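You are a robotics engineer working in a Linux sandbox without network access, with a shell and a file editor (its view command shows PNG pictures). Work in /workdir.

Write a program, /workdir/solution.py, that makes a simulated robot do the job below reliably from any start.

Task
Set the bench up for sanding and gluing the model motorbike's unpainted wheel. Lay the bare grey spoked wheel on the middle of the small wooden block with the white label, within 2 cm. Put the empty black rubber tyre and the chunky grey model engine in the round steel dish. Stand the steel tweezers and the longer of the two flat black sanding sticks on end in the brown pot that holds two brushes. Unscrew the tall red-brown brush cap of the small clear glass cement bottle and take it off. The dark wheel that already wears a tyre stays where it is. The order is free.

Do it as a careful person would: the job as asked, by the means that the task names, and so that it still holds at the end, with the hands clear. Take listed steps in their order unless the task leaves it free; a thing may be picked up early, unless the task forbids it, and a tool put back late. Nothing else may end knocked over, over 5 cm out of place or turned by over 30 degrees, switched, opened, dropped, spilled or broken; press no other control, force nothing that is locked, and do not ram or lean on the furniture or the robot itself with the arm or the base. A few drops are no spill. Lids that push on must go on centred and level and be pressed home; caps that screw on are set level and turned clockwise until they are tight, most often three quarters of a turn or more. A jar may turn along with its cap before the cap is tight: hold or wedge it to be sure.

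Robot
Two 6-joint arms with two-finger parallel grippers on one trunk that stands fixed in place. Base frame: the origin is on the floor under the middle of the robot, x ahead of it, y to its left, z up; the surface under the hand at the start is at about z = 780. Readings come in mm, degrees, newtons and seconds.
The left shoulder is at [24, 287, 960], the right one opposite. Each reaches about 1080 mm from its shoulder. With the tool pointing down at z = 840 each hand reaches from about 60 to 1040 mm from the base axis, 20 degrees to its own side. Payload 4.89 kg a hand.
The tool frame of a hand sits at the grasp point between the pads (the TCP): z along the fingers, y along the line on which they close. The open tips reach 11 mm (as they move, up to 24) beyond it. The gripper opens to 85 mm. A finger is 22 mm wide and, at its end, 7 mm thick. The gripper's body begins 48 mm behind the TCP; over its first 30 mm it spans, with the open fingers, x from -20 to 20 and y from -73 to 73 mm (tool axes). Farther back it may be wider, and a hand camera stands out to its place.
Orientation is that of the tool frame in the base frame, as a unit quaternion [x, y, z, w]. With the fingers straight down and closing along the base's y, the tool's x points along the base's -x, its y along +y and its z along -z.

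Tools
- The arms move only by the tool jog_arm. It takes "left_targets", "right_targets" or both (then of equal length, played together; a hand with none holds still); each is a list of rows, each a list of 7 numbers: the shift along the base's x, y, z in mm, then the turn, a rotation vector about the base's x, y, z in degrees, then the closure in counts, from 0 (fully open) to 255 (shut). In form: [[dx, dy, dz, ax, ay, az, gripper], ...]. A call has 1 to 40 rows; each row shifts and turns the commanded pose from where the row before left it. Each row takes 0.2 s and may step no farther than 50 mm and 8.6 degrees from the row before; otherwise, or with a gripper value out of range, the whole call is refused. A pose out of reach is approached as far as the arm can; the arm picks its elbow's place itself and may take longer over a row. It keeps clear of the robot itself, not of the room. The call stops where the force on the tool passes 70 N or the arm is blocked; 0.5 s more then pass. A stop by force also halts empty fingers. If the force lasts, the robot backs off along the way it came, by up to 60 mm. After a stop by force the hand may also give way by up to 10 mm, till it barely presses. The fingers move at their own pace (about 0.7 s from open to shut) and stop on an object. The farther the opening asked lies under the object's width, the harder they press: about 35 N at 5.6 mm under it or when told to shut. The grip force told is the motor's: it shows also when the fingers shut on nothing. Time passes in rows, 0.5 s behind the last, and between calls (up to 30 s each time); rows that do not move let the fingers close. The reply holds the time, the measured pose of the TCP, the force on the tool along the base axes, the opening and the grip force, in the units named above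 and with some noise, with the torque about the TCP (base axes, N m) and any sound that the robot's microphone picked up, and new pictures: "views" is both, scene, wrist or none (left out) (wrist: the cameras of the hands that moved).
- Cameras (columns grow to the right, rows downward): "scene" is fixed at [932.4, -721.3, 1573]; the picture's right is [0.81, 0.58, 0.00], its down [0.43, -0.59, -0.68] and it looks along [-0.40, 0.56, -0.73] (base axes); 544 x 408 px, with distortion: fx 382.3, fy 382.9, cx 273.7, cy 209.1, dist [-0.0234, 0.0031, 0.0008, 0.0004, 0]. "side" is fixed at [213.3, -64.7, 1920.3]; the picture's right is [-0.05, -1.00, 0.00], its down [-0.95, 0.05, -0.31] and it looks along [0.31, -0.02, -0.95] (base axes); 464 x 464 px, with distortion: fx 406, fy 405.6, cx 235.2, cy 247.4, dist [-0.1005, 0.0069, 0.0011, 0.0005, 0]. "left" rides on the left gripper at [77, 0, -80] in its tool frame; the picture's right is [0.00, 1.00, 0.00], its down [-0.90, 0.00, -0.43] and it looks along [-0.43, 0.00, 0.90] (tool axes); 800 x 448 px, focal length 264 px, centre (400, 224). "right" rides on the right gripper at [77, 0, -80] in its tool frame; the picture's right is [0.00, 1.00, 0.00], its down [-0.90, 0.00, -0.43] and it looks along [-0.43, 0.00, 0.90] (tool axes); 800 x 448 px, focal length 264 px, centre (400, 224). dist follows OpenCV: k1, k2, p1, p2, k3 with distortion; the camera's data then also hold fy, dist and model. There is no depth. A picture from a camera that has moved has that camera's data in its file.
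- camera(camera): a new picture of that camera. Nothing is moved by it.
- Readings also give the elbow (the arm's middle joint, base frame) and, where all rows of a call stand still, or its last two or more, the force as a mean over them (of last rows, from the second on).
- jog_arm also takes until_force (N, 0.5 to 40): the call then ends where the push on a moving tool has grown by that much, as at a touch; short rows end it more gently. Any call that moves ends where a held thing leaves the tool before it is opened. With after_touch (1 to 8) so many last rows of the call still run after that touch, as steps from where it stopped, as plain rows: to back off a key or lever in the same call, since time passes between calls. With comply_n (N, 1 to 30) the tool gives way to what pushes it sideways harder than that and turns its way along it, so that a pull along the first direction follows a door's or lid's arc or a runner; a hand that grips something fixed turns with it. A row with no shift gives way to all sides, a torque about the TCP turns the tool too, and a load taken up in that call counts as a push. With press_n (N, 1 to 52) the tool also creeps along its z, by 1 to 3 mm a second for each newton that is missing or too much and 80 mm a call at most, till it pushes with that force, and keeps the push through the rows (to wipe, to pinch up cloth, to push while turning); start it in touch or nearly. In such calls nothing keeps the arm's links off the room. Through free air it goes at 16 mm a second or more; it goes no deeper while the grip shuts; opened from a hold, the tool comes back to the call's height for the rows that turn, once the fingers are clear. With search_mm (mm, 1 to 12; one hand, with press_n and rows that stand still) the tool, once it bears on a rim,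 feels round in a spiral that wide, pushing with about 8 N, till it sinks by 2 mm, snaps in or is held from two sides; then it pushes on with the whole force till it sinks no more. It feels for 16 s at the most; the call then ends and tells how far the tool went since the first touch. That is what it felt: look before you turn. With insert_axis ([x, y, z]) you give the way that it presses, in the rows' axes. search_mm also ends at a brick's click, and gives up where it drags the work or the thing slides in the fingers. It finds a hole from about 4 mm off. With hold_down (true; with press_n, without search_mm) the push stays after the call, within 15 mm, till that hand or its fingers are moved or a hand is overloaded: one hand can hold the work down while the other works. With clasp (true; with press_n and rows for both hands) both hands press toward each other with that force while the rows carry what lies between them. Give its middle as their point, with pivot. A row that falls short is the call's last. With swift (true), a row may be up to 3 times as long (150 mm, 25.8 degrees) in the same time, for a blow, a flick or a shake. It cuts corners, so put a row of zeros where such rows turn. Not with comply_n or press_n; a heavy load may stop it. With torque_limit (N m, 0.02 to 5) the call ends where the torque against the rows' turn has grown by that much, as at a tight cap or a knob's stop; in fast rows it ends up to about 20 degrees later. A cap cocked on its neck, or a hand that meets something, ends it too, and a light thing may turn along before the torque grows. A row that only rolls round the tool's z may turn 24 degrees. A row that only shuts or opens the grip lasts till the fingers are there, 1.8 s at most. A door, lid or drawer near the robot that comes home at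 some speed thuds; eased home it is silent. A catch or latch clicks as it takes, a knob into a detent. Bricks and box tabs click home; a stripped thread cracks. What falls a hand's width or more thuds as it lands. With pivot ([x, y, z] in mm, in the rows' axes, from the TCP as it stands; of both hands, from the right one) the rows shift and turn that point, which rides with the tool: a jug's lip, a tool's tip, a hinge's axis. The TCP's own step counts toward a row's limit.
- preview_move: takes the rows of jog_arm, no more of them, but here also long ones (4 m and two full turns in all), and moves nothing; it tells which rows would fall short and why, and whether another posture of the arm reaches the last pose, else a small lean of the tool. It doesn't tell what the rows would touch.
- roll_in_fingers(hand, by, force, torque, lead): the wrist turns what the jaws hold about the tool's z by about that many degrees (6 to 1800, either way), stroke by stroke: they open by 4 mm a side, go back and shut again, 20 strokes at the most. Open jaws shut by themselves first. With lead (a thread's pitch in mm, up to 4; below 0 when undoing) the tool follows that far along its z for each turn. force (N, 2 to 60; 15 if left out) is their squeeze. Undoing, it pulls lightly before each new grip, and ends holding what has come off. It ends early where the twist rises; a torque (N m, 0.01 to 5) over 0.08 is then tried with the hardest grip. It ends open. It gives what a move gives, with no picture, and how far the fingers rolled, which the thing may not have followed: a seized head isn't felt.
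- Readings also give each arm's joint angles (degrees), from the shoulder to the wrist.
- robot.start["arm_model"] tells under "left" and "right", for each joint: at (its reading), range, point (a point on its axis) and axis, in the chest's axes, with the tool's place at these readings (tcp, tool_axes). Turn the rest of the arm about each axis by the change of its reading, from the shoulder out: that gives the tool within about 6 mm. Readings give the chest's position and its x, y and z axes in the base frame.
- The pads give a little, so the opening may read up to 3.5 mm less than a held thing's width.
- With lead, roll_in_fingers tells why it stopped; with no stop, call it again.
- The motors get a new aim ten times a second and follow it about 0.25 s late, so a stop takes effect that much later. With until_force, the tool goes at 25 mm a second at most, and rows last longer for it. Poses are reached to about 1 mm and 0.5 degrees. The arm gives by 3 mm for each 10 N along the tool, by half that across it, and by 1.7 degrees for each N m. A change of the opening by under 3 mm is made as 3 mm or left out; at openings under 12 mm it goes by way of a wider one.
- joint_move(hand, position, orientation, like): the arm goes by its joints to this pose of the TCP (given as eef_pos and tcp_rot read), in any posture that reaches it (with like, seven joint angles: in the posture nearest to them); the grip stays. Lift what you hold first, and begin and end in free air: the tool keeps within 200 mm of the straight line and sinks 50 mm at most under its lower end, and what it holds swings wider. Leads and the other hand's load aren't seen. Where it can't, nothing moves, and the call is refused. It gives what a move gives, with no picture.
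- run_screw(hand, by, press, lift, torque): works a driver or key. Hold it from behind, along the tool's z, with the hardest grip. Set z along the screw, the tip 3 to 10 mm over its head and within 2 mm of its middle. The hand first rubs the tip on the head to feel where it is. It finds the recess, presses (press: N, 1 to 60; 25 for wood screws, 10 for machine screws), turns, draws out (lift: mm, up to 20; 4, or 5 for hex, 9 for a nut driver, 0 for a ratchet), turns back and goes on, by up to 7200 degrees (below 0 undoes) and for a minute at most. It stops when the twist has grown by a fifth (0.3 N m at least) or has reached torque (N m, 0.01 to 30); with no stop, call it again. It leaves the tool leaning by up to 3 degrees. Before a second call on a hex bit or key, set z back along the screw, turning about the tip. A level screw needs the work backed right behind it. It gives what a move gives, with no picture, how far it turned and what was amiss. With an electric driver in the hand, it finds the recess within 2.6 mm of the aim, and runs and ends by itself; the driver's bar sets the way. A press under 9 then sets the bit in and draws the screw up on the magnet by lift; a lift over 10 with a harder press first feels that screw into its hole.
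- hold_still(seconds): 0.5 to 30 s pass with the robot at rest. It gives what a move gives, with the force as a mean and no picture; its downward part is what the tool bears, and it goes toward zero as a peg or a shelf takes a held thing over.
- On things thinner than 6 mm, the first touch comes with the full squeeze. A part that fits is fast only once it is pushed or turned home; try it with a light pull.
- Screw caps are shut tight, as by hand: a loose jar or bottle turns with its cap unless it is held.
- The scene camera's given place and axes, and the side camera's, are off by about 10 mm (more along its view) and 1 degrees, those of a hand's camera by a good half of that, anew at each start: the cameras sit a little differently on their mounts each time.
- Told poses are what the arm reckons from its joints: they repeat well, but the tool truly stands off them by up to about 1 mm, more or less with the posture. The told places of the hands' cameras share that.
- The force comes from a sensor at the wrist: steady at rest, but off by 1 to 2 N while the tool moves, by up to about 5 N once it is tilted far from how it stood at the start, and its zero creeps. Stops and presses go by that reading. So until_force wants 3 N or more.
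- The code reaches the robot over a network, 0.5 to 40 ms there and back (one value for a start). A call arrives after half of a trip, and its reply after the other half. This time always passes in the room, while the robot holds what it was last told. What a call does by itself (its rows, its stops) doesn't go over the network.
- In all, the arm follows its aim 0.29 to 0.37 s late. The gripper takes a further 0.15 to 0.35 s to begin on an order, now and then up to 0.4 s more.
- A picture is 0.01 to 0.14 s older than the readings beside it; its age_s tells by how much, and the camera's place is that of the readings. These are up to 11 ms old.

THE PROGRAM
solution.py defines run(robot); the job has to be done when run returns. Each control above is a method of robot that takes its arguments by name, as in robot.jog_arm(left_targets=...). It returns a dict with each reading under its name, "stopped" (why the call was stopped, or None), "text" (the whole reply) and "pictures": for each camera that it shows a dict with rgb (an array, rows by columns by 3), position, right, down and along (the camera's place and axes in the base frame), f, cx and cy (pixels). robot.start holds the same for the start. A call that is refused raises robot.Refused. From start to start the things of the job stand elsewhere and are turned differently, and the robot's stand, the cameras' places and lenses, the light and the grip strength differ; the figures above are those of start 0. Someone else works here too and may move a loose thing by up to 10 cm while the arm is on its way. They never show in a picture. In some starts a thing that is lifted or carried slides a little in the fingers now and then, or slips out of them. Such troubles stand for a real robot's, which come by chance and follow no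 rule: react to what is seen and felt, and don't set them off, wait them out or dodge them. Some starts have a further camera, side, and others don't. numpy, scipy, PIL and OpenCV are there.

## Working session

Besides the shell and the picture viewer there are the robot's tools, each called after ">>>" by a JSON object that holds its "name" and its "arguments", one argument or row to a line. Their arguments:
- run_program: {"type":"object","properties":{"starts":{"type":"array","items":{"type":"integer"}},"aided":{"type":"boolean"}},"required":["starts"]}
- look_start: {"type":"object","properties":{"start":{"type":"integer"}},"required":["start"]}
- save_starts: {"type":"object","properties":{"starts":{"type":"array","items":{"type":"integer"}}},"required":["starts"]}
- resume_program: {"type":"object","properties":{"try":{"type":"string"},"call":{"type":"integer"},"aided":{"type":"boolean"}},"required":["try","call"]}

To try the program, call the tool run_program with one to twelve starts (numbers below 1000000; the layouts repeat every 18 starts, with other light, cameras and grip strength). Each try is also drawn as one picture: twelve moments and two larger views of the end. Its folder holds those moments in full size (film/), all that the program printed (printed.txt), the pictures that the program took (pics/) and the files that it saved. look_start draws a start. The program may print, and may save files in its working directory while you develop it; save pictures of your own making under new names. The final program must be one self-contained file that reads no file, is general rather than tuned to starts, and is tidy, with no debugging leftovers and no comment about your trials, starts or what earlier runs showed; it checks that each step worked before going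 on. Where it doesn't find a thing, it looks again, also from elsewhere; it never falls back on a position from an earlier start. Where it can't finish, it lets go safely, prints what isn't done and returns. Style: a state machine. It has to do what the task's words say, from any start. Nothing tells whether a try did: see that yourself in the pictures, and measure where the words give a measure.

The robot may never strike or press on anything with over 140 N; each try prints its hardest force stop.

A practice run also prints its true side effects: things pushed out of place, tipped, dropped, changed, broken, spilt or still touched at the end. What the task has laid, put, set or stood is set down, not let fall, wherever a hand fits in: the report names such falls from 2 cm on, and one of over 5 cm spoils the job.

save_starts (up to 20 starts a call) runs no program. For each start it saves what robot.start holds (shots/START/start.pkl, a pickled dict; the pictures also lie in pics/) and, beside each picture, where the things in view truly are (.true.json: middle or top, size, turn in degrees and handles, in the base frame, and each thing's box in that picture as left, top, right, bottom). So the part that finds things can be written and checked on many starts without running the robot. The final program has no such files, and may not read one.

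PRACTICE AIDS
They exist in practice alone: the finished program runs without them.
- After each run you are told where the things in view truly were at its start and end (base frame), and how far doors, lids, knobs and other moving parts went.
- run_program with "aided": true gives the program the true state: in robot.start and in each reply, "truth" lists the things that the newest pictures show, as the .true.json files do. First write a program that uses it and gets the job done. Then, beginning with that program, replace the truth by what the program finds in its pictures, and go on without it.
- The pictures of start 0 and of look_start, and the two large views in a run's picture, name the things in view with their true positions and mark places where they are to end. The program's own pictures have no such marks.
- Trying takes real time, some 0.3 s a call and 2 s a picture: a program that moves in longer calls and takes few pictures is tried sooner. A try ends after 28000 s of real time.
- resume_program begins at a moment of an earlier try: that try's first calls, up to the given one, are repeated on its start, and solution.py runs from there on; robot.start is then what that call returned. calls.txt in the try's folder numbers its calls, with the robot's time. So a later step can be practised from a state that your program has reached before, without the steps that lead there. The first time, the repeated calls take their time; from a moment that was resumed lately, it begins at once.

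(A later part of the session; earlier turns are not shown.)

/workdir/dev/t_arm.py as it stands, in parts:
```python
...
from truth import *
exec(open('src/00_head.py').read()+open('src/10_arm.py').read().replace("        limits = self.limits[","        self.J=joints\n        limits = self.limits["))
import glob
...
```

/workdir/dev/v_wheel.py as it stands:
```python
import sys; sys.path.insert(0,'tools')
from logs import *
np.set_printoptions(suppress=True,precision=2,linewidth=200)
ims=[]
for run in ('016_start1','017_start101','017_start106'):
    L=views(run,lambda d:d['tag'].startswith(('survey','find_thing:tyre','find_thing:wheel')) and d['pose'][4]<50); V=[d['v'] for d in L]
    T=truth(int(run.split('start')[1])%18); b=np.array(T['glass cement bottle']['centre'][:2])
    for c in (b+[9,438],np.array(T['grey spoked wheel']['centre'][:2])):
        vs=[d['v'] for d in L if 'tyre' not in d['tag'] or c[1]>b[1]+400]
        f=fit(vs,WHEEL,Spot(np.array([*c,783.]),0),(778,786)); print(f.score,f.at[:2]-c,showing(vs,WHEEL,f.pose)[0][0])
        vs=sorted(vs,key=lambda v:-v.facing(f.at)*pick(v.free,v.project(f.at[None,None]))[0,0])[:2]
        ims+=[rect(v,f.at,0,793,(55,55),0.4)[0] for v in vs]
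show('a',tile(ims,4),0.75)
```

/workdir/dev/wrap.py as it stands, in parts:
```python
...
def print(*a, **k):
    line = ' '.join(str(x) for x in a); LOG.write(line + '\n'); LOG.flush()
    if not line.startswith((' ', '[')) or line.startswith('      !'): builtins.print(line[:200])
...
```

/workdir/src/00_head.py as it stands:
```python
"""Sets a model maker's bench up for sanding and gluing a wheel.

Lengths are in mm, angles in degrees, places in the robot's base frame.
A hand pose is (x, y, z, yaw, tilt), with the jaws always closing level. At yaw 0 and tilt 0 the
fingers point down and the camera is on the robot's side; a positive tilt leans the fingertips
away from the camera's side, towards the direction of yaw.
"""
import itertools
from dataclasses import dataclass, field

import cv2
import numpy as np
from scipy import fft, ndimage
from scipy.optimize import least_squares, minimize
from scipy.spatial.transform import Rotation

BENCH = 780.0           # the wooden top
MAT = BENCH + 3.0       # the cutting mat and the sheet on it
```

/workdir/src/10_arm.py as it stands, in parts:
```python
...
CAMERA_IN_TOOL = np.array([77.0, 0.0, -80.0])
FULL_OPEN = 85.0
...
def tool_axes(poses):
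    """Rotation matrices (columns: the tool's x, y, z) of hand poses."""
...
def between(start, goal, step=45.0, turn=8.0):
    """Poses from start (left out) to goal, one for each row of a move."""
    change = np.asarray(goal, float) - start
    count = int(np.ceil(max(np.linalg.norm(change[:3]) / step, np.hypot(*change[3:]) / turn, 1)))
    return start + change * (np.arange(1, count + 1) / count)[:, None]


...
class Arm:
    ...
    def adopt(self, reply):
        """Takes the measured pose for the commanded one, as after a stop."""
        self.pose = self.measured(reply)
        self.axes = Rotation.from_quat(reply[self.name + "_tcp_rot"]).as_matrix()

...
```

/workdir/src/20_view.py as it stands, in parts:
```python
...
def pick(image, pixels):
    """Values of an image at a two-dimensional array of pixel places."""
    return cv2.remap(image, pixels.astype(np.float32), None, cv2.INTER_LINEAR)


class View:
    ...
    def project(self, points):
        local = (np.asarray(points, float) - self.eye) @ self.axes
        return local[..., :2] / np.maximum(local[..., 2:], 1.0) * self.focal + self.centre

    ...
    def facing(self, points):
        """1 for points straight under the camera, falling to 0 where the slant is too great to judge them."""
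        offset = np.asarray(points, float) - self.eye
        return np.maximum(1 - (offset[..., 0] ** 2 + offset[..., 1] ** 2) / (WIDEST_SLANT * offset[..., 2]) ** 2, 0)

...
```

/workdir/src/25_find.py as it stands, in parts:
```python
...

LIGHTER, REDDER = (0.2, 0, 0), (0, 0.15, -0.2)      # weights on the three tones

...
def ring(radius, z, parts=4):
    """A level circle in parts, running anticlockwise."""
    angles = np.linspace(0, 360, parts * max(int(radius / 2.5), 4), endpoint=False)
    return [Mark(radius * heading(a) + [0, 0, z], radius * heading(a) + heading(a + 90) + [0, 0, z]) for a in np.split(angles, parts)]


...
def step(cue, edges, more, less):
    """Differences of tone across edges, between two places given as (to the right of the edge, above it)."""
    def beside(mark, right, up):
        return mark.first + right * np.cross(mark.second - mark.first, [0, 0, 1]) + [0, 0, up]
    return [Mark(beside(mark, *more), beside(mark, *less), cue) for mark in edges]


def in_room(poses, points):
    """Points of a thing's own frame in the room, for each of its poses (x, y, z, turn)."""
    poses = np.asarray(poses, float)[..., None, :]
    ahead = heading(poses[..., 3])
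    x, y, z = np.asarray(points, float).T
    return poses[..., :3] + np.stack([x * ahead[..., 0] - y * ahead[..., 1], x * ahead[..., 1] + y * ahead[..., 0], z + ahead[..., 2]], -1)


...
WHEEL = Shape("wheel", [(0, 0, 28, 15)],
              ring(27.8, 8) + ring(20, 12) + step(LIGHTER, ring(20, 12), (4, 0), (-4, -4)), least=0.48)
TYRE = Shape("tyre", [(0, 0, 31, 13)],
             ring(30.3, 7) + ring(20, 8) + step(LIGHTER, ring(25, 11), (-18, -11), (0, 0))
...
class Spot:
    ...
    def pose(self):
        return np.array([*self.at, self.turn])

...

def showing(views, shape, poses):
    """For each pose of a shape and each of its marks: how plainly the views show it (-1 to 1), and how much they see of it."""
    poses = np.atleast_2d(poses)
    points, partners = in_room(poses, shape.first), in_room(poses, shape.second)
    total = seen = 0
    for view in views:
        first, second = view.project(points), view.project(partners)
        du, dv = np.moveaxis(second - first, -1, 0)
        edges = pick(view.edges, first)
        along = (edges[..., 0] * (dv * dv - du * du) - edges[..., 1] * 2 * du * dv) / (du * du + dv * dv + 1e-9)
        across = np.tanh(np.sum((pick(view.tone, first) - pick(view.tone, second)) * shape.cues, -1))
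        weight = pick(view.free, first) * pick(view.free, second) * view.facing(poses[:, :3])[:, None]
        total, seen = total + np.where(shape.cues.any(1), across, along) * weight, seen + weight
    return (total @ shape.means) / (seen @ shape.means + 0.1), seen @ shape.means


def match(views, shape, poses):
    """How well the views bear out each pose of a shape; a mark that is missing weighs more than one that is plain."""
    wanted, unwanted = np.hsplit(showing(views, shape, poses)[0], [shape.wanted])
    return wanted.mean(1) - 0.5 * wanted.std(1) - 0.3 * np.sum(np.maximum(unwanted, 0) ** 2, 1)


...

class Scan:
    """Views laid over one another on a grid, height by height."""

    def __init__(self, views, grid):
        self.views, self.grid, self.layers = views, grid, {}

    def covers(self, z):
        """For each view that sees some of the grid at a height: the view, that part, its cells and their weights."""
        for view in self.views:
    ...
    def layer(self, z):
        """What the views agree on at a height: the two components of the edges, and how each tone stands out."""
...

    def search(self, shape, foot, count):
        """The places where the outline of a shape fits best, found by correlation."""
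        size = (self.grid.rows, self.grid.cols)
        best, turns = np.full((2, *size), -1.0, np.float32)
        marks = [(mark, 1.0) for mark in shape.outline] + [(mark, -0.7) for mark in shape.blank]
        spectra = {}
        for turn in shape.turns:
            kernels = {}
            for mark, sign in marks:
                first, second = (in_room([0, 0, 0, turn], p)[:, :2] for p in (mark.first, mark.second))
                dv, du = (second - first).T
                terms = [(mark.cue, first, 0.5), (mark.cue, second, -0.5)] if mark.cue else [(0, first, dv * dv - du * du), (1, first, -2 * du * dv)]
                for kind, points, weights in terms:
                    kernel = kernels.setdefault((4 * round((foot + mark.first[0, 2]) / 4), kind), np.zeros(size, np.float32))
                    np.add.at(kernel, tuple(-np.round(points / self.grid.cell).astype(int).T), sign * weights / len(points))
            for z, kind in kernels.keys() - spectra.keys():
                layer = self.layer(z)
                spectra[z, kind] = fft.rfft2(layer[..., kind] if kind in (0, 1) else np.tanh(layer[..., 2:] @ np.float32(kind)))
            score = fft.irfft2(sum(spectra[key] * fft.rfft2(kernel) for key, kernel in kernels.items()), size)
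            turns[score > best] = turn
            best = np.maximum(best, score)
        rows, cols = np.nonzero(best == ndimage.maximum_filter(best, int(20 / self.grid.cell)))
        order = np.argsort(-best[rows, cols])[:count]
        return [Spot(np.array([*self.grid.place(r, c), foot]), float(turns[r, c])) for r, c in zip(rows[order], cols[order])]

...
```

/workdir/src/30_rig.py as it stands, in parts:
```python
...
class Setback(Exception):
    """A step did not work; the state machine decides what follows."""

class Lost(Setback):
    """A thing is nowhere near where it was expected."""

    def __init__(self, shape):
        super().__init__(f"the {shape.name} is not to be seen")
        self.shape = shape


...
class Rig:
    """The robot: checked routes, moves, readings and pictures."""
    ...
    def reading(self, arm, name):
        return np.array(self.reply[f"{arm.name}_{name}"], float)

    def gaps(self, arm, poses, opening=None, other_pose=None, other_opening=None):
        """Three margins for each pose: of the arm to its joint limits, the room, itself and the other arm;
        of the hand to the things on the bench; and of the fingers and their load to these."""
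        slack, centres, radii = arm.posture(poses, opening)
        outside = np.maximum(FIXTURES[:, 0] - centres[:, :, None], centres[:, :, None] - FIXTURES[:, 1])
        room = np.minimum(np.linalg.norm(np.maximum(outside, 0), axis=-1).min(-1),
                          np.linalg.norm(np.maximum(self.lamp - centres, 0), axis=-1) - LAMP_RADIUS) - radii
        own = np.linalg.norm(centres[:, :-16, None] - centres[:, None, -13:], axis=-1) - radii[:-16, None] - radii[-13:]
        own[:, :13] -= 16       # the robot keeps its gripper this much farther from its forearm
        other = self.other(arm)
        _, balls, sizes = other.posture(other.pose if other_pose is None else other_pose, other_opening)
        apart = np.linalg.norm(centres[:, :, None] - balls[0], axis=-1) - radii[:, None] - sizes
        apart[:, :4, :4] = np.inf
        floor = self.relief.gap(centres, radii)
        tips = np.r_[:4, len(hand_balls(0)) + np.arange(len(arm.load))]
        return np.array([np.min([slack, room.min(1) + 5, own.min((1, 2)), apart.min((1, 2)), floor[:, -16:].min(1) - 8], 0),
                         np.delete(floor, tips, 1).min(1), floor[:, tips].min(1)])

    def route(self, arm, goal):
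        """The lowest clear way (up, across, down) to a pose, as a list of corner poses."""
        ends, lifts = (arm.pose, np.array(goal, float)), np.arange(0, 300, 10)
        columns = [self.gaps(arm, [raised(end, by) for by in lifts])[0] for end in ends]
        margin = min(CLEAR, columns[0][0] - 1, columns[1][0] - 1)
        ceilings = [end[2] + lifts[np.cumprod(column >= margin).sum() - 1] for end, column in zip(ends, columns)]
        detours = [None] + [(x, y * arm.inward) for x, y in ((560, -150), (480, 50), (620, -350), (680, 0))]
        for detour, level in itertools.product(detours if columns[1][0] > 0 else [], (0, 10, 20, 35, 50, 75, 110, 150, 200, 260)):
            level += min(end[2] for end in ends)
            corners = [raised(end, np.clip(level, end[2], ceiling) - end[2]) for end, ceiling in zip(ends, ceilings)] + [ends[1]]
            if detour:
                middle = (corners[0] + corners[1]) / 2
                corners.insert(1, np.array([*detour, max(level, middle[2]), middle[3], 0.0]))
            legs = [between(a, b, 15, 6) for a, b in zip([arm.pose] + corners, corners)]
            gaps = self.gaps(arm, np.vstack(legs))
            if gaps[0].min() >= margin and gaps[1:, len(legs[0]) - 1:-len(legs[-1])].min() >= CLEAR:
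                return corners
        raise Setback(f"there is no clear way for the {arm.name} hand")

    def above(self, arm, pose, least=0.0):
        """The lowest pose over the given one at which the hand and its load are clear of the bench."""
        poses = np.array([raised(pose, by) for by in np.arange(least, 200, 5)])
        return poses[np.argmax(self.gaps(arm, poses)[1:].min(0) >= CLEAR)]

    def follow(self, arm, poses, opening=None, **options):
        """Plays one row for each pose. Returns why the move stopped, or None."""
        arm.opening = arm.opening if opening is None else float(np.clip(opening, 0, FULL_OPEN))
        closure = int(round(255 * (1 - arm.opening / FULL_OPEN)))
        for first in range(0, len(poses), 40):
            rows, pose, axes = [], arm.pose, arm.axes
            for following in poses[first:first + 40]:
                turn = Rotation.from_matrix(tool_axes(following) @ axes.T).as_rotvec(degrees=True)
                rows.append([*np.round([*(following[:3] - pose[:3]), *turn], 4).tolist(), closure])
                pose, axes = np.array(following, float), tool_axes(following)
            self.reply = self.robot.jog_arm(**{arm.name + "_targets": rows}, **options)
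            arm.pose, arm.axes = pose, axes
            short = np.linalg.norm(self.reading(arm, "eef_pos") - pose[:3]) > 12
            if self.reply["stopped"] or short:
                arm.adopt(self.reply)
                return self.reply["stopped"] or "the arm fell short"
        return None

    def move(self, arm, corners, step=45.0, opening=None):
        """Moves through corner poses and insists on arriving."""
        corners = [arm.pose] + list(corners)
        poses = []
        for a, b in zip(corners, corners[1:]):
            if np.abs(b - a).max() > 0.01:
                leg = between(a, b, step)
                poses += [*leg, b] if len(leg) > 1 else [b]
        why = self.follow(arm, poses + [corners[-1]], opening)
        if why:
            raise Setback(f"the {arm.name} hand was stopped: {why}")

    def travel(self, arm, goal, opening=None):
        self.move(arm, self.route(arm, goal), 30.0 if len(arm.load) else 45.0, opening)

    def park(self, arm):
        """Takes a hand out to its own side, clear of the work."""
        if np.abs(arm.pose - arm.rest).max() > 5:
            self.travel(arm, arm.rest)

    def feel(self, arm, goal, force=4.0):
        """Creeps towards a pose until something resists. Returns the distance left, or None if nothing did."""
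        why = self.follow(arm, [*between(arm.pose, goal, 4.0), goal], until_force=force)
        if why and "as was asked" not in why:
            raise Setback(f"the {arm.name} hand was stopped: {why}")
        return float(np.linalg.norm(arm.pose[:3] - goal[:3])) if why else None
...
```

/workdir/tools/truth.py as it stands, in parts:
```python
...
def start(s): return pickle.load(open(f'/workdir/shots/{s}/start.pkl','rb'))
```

View /workdir/view/a.png

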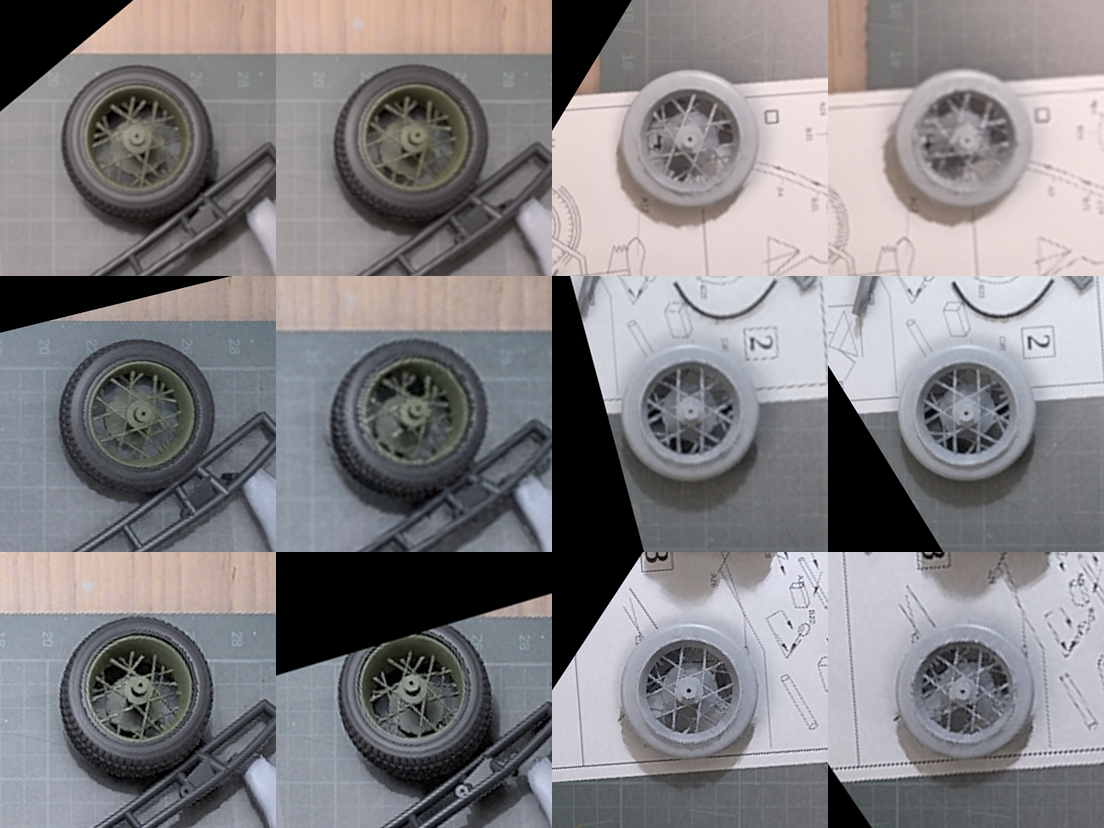

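```bash
cd /workdir && python3 - <<'E'
def sub(f,a,b):
    s=open(f).read(); assert s.count(a)==1,(f,a,s.count(a)); open(f,'w').write(s.replace(a,b))
def cut(f,a,b,new):
    s=open(f).read(); i=s.index(a); j=s.index(b,i) if b else len(s); open(f,'w').write(s[:i]+new+s[j:])
f='src/00_head.py'
sub(f,'from dataclasses import dataclass, field','from contextlib import suppress\nfrom dataclasses import dataclass'); sub(f,'least_squares, minimize','least_squares')
f='src/25_find.py'
sub(f,'''LIGHTER, REDDER = (0.2, 0, 0), (0, 0.15, -0.2)      # weights on the three tones''','''LIGHTER, REDDER, YELLOWER = (0.2, 0, 0), (0, 0.15, -0.2), (0, -0.15, 0.4)      # weights on the three tones''')
sub(f,'''(4, 0), (-4, -4)), least=0.48)''','''(4, 0), (-4, -4)),
              blank=step(YELLOWER, ring(3, 13, 1), (0, 0), (21, 0)) + step(LIGHTER, ring(3, 13, 1), (0, 0), (21, 0)), least=0.46)''')
cut(f,'def showing(','def match(','''def edge_along(view, first, second):
    """How plainly a view shows edges that run from some of its pixels to others (-1 to 1)."""
    du, dv = np.moveaxis(second - first, -1, 0)
    edges = pick(view.edges, first)
    return (edges[..., 0] * (dv * dv - du * du) - edges[..., 1] * 2 * du * dv) / (du * du + dv * dv + 1e-9)


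def showing(views, shape, poses):
    """For each pose of a shape and each of its marks: how plainly the views show it (-1 to 1), and how much they see of it."""
    poses = np.atleast_2d(poses)
    points, partners = in_room(poses, shape.first), in_room(poses, shape.second)
    total = seen = 0
    for view in views:
        first, second = view.project(points), view.project(partners)
        across = np.tanh(np.sum((pick(view.tone, first) - pick(view.tone, second)) * shape.cues, -1))
        weight = pick(view.free, first) * pick(view.free, second) * view.facing(poses[:, :3])[:, None]
        total, seen = total + np.where(shape.cues.any(1), across, edge_along(view, first, second)) * weight, seen + weight
    return (total @ shape.means) / (seen @ shape.means + 0.1), seen @ shape.means


''')
sub(f,'''    def search(self, shape, foot, count):''','''    def litter(self):
        """The cells in which something stands out from the surface by its colour, however flat it is."""
        return np.linalg.norm(cv2.GaussianBlur(self.layer(784)[..., 2:], (0, 0), 1.2 / self.grid.cell), axis=-1) > 6.5

    def search(self, shape, foot, count):''')
sub(f,"(4 * round((foot + mark.first[0, 2]) / 4), kind)","(layer_of(foot + mark.first[0, 2]), kind)")
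sub(f,"self.layer(784)","self.layer(layer_of(MAT + 1))")
sub(f,'''class Scan:''','''def layer_of(z):
    return 4 * round(z / 4)


class Scan:''')

f='src/30_rig.py'
sub(f,'''class Lost(Setback):''','''class NoWay(Setback):
    """A pose can't be reached; nothing has moved."""


class Lost(Setback):''')
sub(f,'''        apart[:, :4, :4] = np.inf
''','''        apart[:, :4, :4] = np.inf
        apart[:, :, -5:] -= 35  # and its arm this much farther from the other upper arm
''')
sub(f,'''    def route(self, arm, goal):
        """The lowest clear way (up, across, down) to a pose, as a list of corner poses."""''','''    def routes(self, arm, goal):
        """Clear ways (up, across, down) to a pose as lists of corner poses, the straightest and lowest first."""''')
sub(f,'''                return corners
        raise Setback(f"there is no clear way for the {arm.name} hand")
''','''                yield corners
''')
cut(f,'    def follow(','    def move(','''    @staticmethod
    def rows(arm, poses):
        """The rows that take a hand through poses, as an argument of jog_arm."""
        closure = int(round(255 * (1 - arm.opening / FULL_OPEN)))
        places, axes = np.vstack([arm.pose, poses])[:, :3], np.concatenate([[arm.axes], tool_axes(poses)])
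        turns = Rotation.from_matrix(axes[1:] @ axes[:-1].transpose(0, 2, 1)).as_rotvec(degrees=True)
        return {arm.name + "_targets": [[*row, closure] for row in np.hstack([np.diff(places, axis=0), turns]).round(4).tolist()]}

    def follow(self, arm, poses, opening=None, **options):
        """Plays one row for each pose. Returns why the move stopped, or None."""
        arm.opening = arm.opening if opening is None else float(np.clip(opening, 0, FULL_OPEN))
        for first in range(0, len(poses), 40):
            part = np.array(poses[first:first + 40], float)
            self.reply = self.robot.jog_arm(**self.rows(arm, part), **options)
            arm.pose, arm.axes = part[-1], tool_axes(part[-1])
            if self.reply["stopped"] or np.linalg.norm(self.reading(arm, "eef_pos") - arm.pose[:3]) > 12 or "out of reach" in self.reply["text"]:
                arm.adopt(self.reply)
                return self.reply["stopped"] or "the arm fell short"
        return None

''')
cut(f,'    def travel(','    def park(','''    def travel(self, arm, goal, opening=None):
        """Goes to a pose by the first clear way that the robot itself expects to manage."""
        for corners in itertools.islice(self.routes(arm, goal), 20):
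            poses = np.vstack([between(a, b, 120, 25) for a, b in zip([arm.pose] + corners, corners)])
            if "fall short" not in self.robot.preview_move(**self.rows(arm, poses[:40]))["text"]:
                return self.move(arm, corners, 30.0 if len(arm.load) else 45.0, opening)
        raise NoWay(f"there is no clear way for the {arm.name} hand")

    def rise(self, arm):
        """Takes a hand straight up until it is clear of the bench."""
        self.move(arm, [self.above(arm, arm.pose)], 15)

''')
E
cat > dev/t_lamp2.py <<'E'
import sys; sys.path.insert(0,'tools')
from data import *
class Fake:
    def __init__(s,k): s.start=start(k)
rig=Rig(Fake(0)); rig.right.pose=rig.right.rest; L=rig.left
lamps=np.array([(x,y,1153) for x in (700,850) for y in (400,600)],float)
for tilt in (75,85):
 for x,y in ((620,150),(600,220),(560,120),(520,260),(500,400),(540,450),(560,350),(480,500),(520,560)):
  o=[]
  for z in (1060,1090,1120):
    best=None
    for yaw in range(-60,91,10):
        p=np.array([x,y,z,yaw,tilt],float); g=rig.gaps(L,p).min()
        if g<8: continue
        A=tool_axes(p); eye=p[:3]+A@CAMERA_IN_TOOL; C=A@np.array([[0,1,0],[-.9,0,-.43],[-.43,0,.9]]).T; l=(lamps-eye)@C; u=l[:,:2]/l[:,2:]*264+[400,224]
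        c=np.abs(u[:,0]-400).max()
        if l[:,2].min()>0 and (best is None or c<best[0]): best=(round(c),yaw,round(g),round(u[:,1].min()),round(u[:,1].max()))
    o.append(best)
  print(tilt,x,y,o)
E
python3 dev/t_lamp2.py; grep -h 'out of reach' runs/017*/replies.txt | cut -c1-120 | sort | uniq -c; timeout 400 python3 dev/t_find.py survey wheel; timeout 100 python3 dev/t_find.py close wheel;  python3 dev/v_wheel.py | cut -c1-140
```

```text
75 620 150 [(165, 90, 18, 245, 282), (168, 90, 18, 231, 261), (170, 90, 18, 217, 240)]
75 600 220 [(187, 30, 16, 250, 308), (190, 30, 16, 236, 283), (193, 30, 16, 220, 257)]
75 560 120 [(142, 80, 15, 237, 269), (143, 80, 15, 225, 251), (145, 80, 15, 212, 232)]
75 520 260 [(122, 30, 16, 244, 289), (124, 30, 16, 230, 267), (125, 30, 16, 216, 245)]
75 500 400 [(85, 20, 10, 252, 303), (86, 20, 12, 237, 279), (87, 20, 14, 221, 253)]
75 540 450 [(105, 10, 11, 263, 321), (107, 10, 13, 246, 294), (109, 10, 15, 228, 265)]
75 560 350 [(105, 40, 19, 254, 327), (107, 40, 19, 238, 298), (108, 40, 19, 223, 269)]
75 480 500 [(257, 40, 11, 260, 350), (204, 30, 9, 240, 298), (159, 20, 8, 223, 258)]
75 520 560 [(141, 0, 11, 263, 306), (144, 0, 13, 246, 282), (147, 0, 16, 228, 256)]
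85 620 150 [(224, 30, 10, 211, 268), (230, 30, 12, 196, 246), (236, 30, 12, 181, 222)]
85 600 220 [(186, 30, 9, 214, 276), (191, 30, 18, 199, 253), (196, 30, 18, 183, 228)]
85 560 120 [(257, 20, 9, 209, 256), (264, 20, 18, 195, 235), (271, 20, 18, 180, 213)]
85 520 260 [(168, 20, 9, 210, 260), (125, 30, 13, 193, 235), (128, 30, 18, 178, 213)]
85 500 400 [(84, 20, 9, 215, 271), (86, 20, 11, 200, 248), (89, 20, 12, 184, 224)]
85 540 450 [(102, 10, 9, 227, 290), (106, 10, 12, 211, 265), (110, 10, 13, 193, 238)]
85 560 350 [(104, 40, 9, 217, 296), (107, 40, 16, 202, 270), (110, 40, 20, 186, 242)]
85 480 500 [(245, 40, 9, 224, 320), (256, 40, 13, 208, 291), (209, 30, 9, 188, 242)]
85 520 560 [(138, 0, 10, 228, 275), (143, 0, 12, 211, 252), (148, 0, 12, 193, 227)]
      4 left hand out of reach, approached as far as the arm can: row 1 (row 1: the arm would meet the other arm; short by 4.0 m
      1 left hand out of reach, approached as far as the arm can: row 18 (row 18: the arm would meet the other arm; short by 5.0
      1 left hand out of reach, approached as far as the arm can: row 19 (row 19: the arm would meet the other arm; short by 1.0
      1 left hand out of reach, approached as far as the arm can: row 2 (row 2: the arm would meet the other arm; short by 3.0 m
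time 2.2
wheel          true 0.56..0.65 false 0.37 gap 0.20 err 1.3/2.2 z 782.4 rank 0.0 missed 0
time 0.5
wheel          true 0.60..0.65 false 0.31 gap 0.32 err 0.9/1.7 z 783.0 rank 0.0 missed 0
0.3499008103056348 [-0.6  0. ] [0.84 0.89 0.66 0.56 0.57 0.32 0.27 0.28 0.86 0.89 0.66 0.45 0.69 0.07]
0.6613910607861273 [-1.   0.4] [ 0.51  0.77  0.78  0.7   0.91  0.82  0.44  0.49  0.99  0.97  0.88  0.75 -0.01 -0.2 ]
0.2618968140660392 [1.4 0. ] [0.79 0.74 0.51 0.55 0.51 0.43 0.2  0.26 0.79 0.8  0.68 0.26 0.74 0.17]
0.5910925446736333 [ 0.4 -0.4] [ 0.25  0.27  0.91  0.96  0.88  0.93  0.42  0.4   0.98  0.98  0.96  0.89 -0.01 -0.28]
0.3753835960120779 [-0.4  0. ] [ 0.59  0.78  0.67  0.57  0.72  0.45  0.34  0.24  0.85  0.86  0.75  0.52  0.69 -0.23]
0.5841289659349787 [-0.6  0. ] [ 0.31  0.31  0.59  0.67  0.95  0.88  0.5   0.53  0.99  0.98  0.92  0.83 -0.04 -0.09]
```

```bash
cd /workdir && ls -la . src dev tools && wc -l src/*.py && cat build.sh
```

```text
.:
total 124
drwxr-xr-x 11 agent agent  4096 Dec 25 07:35 .
drwxr-xr-x 22 root  root   4096 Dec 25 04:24 ..
drwxr-xr-x  2 agent agent  4096 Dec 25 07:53 __pycache__
-rwxr-xr-x  1 agent agent   181 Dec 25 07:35 build.sh
drwxr-xr-x  2 agent agent  4096 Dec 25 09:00 dev
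drwxr-xr-x  2 agent agent  4096 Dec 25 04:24 pics
drwxr-xr-x 37 agent agent  4096 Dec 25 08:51 runs
drwxr-xr-x 20 agent agent  4096 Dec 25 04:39 shots
-rw-r--r--  1 agent agent 77437 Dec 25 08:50 solution.py
drwxr-xr-x  2 agent agent  4096 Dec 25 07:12 src
drwxr-xr-x  3 agent agent  4096 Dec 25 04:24 start0
drwxr-xr-x  2 agent agent  4096 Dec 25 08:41 tools
drwxr-xr-x  2 agent agent  4096 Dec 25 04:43 view

dev:
total 240
drwxr-xr-x  2 agent agent 4096 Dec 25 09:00 .
drwxr-xr-x 11 agent agent 4096 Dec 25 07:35 ..
-rw-r--r--  1 agent agent 2246 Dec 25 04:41 base.py
-rw-r--r--  1 agent agent 2926 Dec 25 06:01 collect.py
-rw-r--r--  1 agent agent 1302 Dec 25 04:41 e1.py
-rw-r--r--  1 agent agent 1267 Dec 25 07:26 e10.py
-rw-r--r--  1 agent agent 2265 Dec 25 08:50 e11.py
-rw-r--r--  1 agent agent 2035 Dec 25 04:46 e2.py
-rw-r--r--  1 agent agent 5563 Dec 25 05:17 e3.py
-rw-r--r--  1 agent agent 5965 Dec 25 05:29 e4.py
-rw-r--r--  1 agent agent 3678 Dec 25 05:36 e5.py
-rw-r--r--  1 agent agent 2832 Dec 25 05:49 e6.py
-rw-r--r--  1 agent agent 1025 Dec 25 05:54 e7.py
-rw-r--r--  1 agent agent  711 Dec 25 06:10 e8.py
-rw-r--r--  1 agent agent  976 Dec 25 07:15 e9.py
-rw-r--r--  1 agent agent  224 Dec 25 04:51 m3.npy
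-rw-r--r--  1 agent agent 9401 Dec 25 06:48 old_25_find.py
-rw-r--r--  1 agent agent 1428 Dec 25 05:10 t_acc.py
-rw-r--r--  1 agent agent  750 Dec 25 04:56 t_arm.py
-rw-r--r--  1 agent agent  784 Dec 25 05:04 t_cal.py
-rw-r--r--  1 agent agent 1055 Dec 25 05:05 t_cal2.py
-rw-r--r--  1 agent agent 2908 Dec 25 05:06 t_cal3.py
-rw-r--r--  1 agent agent 1746 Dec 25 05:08 t_cal4.py
-rw-r--r--  1 agent agent 1279 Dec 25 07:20 t_d2.py
-rw-r--r--  1 agent agent 1235 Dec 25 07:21 t_d3.py
-rw-r--r--  1 agent agent  622 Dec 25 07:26 t_d4.py
-rw-r--r--  1 agent agent  406 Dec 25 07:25 t_d5.py
-rw-r--r--  1 agent agent 1146 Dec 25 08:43 t_d6.py
-rw-r--r--  1 agent agent 1371 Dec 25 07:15 t_dbg.py
-rw-r--r--  1 agent agent  626 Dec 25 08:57 t_end.py
-rw-r--r--  1 agent agent 2481 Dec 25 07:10 t_find.py
-rw-r--r--  1 agent agent 2522 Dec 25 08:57 t_held.py
-rw-r--r--  1 agent agent  429 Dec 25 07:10 t_lamp.py
-rw-r--r--  1 agent agent  898 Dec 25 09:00 t_lamp2.py
-rw-r--r--  1 agent agent  556 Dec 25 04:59 t_plan.py
-rw-r--r--  1 agent agent 2669 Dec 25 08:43 t_plan2.py
-rw-r--r--  1 agent agent  656 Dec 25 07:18 t_prev.py
-rw-r--r--  1 agent agent 1060 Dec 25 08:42 t_slide.py
-rw-r--r--  1 agent agent  672 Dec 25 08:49 t_slide2.py
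-rw-r--r--  1 agent agent 2230 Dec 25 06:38 t_sw2.py
-rw-r--r--  1 agent agent 2271 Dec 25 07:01 t_sw3.py
-rw-r--r--  1 agent agent 1010 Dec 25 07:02 t_sw4.py
-rw-r--r--  1 agent agent  339 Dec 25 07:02 t_sw5.py
-rw-r--r--  1 agent agent 1792 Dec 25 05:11 t_sweep.py
-rw-r--r--  1 agent agent  671 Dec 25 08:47 v_after.py
-rw-r--r--  1 agent agent  760 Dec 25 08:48 v_clut.py
-rw-r--r--  1 agent agent 1091 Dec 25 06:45 v_eng.py
-rw-r--r--  1 agent agent  296 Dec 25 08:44 v_held.py
-rw-r--r--  1 agent agent  479 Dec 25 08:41 v_lamp.py
-rw-r--r--  1 agent agent  560 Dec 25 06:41 v_obj.py
-rw-r--r--  1 agent agent  719 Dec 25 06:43 v_obj2.py
-rw-r--r--  1 agent agent  491 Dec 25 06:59 v_sur.py
-rw-r--r--  1 agent agent  871 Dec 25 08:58 v_wheel.py
-rw-r--r--  1 agent agent 3323 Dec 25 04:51 vis0.py
-rw-r--r--  1 agent agent 5133 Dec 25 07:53 wrap.py

src:
total 100
drwxr-xr-x  2 agent agent  4096 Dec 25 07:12 .
drwxr-xr-x 11 agent agent  4096 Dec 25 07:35 ..
-rw-r--r--  1 agent agent   728 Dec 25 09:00 00_head.py
-rw-r--r--  1 agent agent  7274 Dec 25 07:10 10_arm.py
-rw-r--r--  1 agent agent 11254 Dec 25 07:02 20_view.py
-rw-r--r--  1 agent agent 14740 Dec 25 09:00 25_find.py
-rw-r--r--  1 agent agent 10113 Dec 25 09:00 30_rig.py
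-rw-r--r--  1 agent agent  9368 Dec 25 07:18 40_bench.py
-rw-r--r--  1 agent agent  8556 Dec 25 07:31 50_cargo.py
-rw-r--r--  1 agent agent  3229 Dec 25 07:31 55_cap.py
-rw-r--r--  1 agent agent 11393 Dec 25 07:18 60_job.py

tools:
total 20
drwxr-xr-x  2 agent agent 4096 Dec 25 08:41 .
drwxr-xr-x 11 agent agent 4096 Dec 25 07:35 ..
-rw-r--r--  1 agent agent 2990 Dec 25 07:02 data.py
-rw-r--r--  1 agent agent  875 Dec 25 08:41 logs.py
-rw-r--r--  1 agent agent  306 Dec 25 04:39 truth.py
   19 src/00_head.py
  142 src/10_arm.py
  209 src/20_view.py
  264 src/25_find.py
  189 src/30_rig.py
  176 src/40_bench.py
  180 src/50_cargo.py
   57 src/55_cap.py
  275 src/60_job.py
 1511 total
#!/bin/bash
cd /workdir; if [ "$1" = dev ]; then cat src/*.py dev/wrap.py > solution.py; else cat src/*.py > solution.py; fi; python3 -m py_compile solution.py && wc -l solution.py
```

```bash
cd /workdir && cat src/00_head.py src/10_*.py
```

```text
"""Sets a model maker's bench up for sanding and gluing a wheel.

Lengths are in mm, angles in degrees, places in the robot's base frame.
A hand pose is (x, y, z, yaw, tilt), with the jaws always closing level. At yaw 0 and tilt 0 the
fingers point down and the camera is on the robot's side; a positive tilt leans the fingertips
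away from the camera's side, towards the direction of yaw.
"""
import itertools
from contextlib import suppress
from dataclasses import dataclass

import cv2
import numpy as np
from scipy import fft, ndimage
from scipy.optimize import least_squares
from scipy.spatial.transform import Rotation

BENCH = 780.0           # the wooden top
MAT = BENCH + 3.0       # the cutting mat and the sheet on it


# ---------------------------------------------------------------------------- geometry and arms

CAMERA_IN_TOOL = np.array([77.0, 0.0, -80.0])
FULL_OPEN = 85.0


def heading(angle):
    """Level unit vectors in the given directions."""
    a = np.radians(angle)
    return np.stack([np.cos(a), np.sin(a), np.zeros_like(a)], -1)


def bearing(vector):
    return float(np.degrees(np.arctan2(vector[1], vector[0])))


def wrap(angle, period=360.0):
    return (angle + period / 2) % period - period / 2


def tool_axes(poses):
    """Rotation matrices (columns: the tool's x, y, z) of hand poses."""
    poses = np.asarray(poses, float)
    ahead, tilt = heading(poses[..., 3]), np.radians(poses[..., 4])[..., None]
    up = np.array([0.0, 0.0, 1.0])
    return np.stack([-ahead * np.cos(tilt) - up * np.sin(tilt), heading(poses[..., 3] + 90),
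                     ahead * np.sin(tilt) - up * np.cos(tilt)], -1)


def pose_with(point, in_tool, yaw, tilt):
    """The hand pose that brings a point given in the tool frame to a place in the room."""
    axes = tool_axes([0, 0, 0, yaw, tilt])
    return np.array([*(np.asarray(point, float) - axes @ np.asarray(in_tool, float)), yaw, tilt])


def raised(pose, by):
    return np.asarray(pose, float) + [0, 0, by, 0, 0]


def drawn_back(pose, by):
    """A pose moved back along its fingers."""
    return pose - np.r_[by * tool_axes(pose)[:, 2], 0, 0]


def between(start, goal, step=45.0, turn=8.0):
    """Poses from start (left out) to goal, one for each row of a move."""
    change = np.asarray(goal, float) - start
    count = int(np.ceil(max(np.linalg.norm(change[:3]) / step, np.hypot(*change[3:]) / turn, 1)))
    return start + change * (np.arange(1, count + 1) / count)[:, None]


def tip_reach(opening):
    """How far the fingertips stand beyond the TCP; the linkage swings them out as they shut."""
    return 57.0 * np.sqrt(1 - (opening / 114.0 - 0.087) ** 2) - 32.5


def hand_balls(opening):
    """The hand as balls (x, y, z, radius) in the tool frame; the first four are the fingers."""
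    half, tip = opening / 2, tip_reach(opening)
    pairs = [(half + 6, tip - 11, 13), (half + 6, tip - 28, 13), (half + 13, tip - 52, 22), (52, -72, 23), (15, -72, 27)]
    balls = [(0, side * y, z, r) for y, z, r in pairs for side in (-1, 1)]
    return np.array(balls + [(0, 0, -130, 42), (0, 0, -185, 42), (0, 0, -242, 58), (-41, 0, -97, 23), (82, 0, -98, 21)], float)


class Arm:
    """One arm: its closed-form kinematics, and the pose and opening it was last told."""

    def __init__(self, name, start):
        self.name = name
        self.inward = 1.0 if name == "right" else -1.0
        model = start["arm_model"][name]
        point = np.array(model["point"]) + start["chest position"]
        hinge = np.array(model["axis"][1])
        self.limits = np.array(model["range"])
        self.base = point[0]
        self.upper = np.linalg.norm(np.cross(point[3] - point[1], hinge))
        self.fore = np.linalg.norm(np.cross(point[4] - point[3], hinge))
        self.offset = abs((point[5] - point[0]) @ hinge)
        self.link = np.linalg.norm(np.cross(point[6] - point[5], model["axis"][6]))
        self.hand = abs((np.array(model["tcp"]) + start["chest position"] - point[5]) @ model["axis"][6])
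        self.rest = np.array([330.0, -690.0 * self.inward, 1060.0, -20.0 * self.inward, 0.0])
        self.opening = FULL_OPEN
        self.load = np.zeros((0, 4))        # what the hand holds, as balls in the tool frame
        self.adopt(start)

    def measured(self, reply):
        """The pose that the readings tell, with the yaw unwrapped as the wrist's joint has it."""
        axes = Rotation.from_quat(reply[self.name + "_tcp_rot"]).as_matrix()
        joints = reply[self.name + "_joint angles"]
        near = self.inward * (joints[0] - joints[6])
        yaw = near + wrap(bearing(axes[:, 1]) - 90 - near)
        tilt = np.degrees(np.arctan2(axes[:, 2] @ heading(yaw), -axes[2, 2]))
        return np.array([*reply[self.name + "_eef_pos"], yaw, tilt])

    def adopt(self, reply):
        """Takes the measured pose for the commanded one, as after a stop."""
        self.pose = self.measured(reply)
        self.axes = Rotation.from_quat(reply[self.name + "_tcp_rot"]).as_matrix()

    def posture(self, poses, opening=None):
        """For each pose: degrees to the nearest joint limit (negative out of reach) and the arm's balls."""
        poses = np.atleast_2d(poses)
        axes = tool_axes(poses)
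        tool_x, tool_z = axes[:, :, 0], axes[:, :, 2]
        wrist = poses[:, :3] - self.hand * tool_z
        out = wrist[:, :2] - self.base[:2]
        radius = np.maximum(np.linalg.norm(out, axis=1), self.offset + 1e-6)
        pan = np.degrees(np.arctan2(out[:, 1], out[:, 0]) - self.inward * np.arcsin(self.offset / radius))
        ahead, across = heading(pan), heading(pan + 90)
        link = np.cross(tool_z, across)
        link /= np.linalg.norm(link, axis=1, keepdims=True)
        inward = self.inward * across
        fore_end = wrist - self.link * link - self.offset * inward
        far, high = np.sum((fore_end - self.base) * ahead, 1), fore_end[:, 2] - self.base[2]
        cosine = (far ** 2 + high ** 2 - self.upper ** 2 - self.fore ** 2) / (2 * self.upper * self.fore)
        elbow = np.arccos(np.clip(cosine, -1, 1))
        shoulder = np.arctan2(far, high) - np.arctan2(self.fore * np.sin(elbow), self.upper + self.fore * np.cos(elbow))
        pitch = np.arctan2(-link[:, 2], np.sum(link * ahead, 1))
        roll = np.degrees(np.arctan2(np.sum(np.cross(link, tool_x) * tool_z, 1), -np.sum(link * tool_x, 1)))
        roll = poses[:, 3] - pan + wrap(roll - poses[:, 3] + pan)
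        joints = np.column_stack([self.inward * pan, *np.degrees([shoulder, elbow, shoulder + elbow - pitch]), roll])
        limits = self.limits[[0, 1, 3, 4, 6]] + [[0, 0], [0, 0], [8, 0], [0, 0], [0, 0]]
        slack = np.minimum(joints - limits[:, 0], limits[:, 1] - joints).min(1)
        bend = np.degrees(np.arccos(np.abs(np.sum(tool_z * across, 1))))
        slack = np.min([slack, (radius - self.offset - 50) / 2, bend - 15], 0)

        elbow_at = self.base + self.upper * (ahead * np.sin(shoulder)[:, None] + [0, 0, 1] * np.cos(shoulder)[:, None])
        links = [(wrist - self.link * link, 48), (wrist - self.link * link / 2, 45), (fore_end + 65 * inward, 45),
                 (fore_end - 8 * inward, 50), (elbow_at, 65), (elbow_at + 138 * inward, 70)]
        links += [(elbow_at + (fore_end - elbow_at) * k, 47) for k in np.linspace(0.17, 0.85, 5)]
        links += [(self.base + (elbow_at - self.base) * k + 138 * inward, 60) for k in np.linspace(0.15, 0.8, 5)]
        local = np.vstack([hand_balls(self.opening if opening is None else opening), self.load])
        hand = poses[:, None, :3] + np.einsum("nij,kj->nki", axes, local[:, :3])
        centres = np.concatenate([hand, np.stack([c for c, _ in links], 1)], 1)
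        return slack, centres, np.r_[local[:, 3], [r for _, r in links]]

    def yaws(self, yaw, near):
        """The unwrapped values of a yaw that the wrist may reach at a place."""
        out = bearing(np.asarray(near)[:2] - self.base[:2])
        return [y for y in out + wrap(yaw - out) + np.array([-360, 0, 360]) if abs(y - out) < 230]
```

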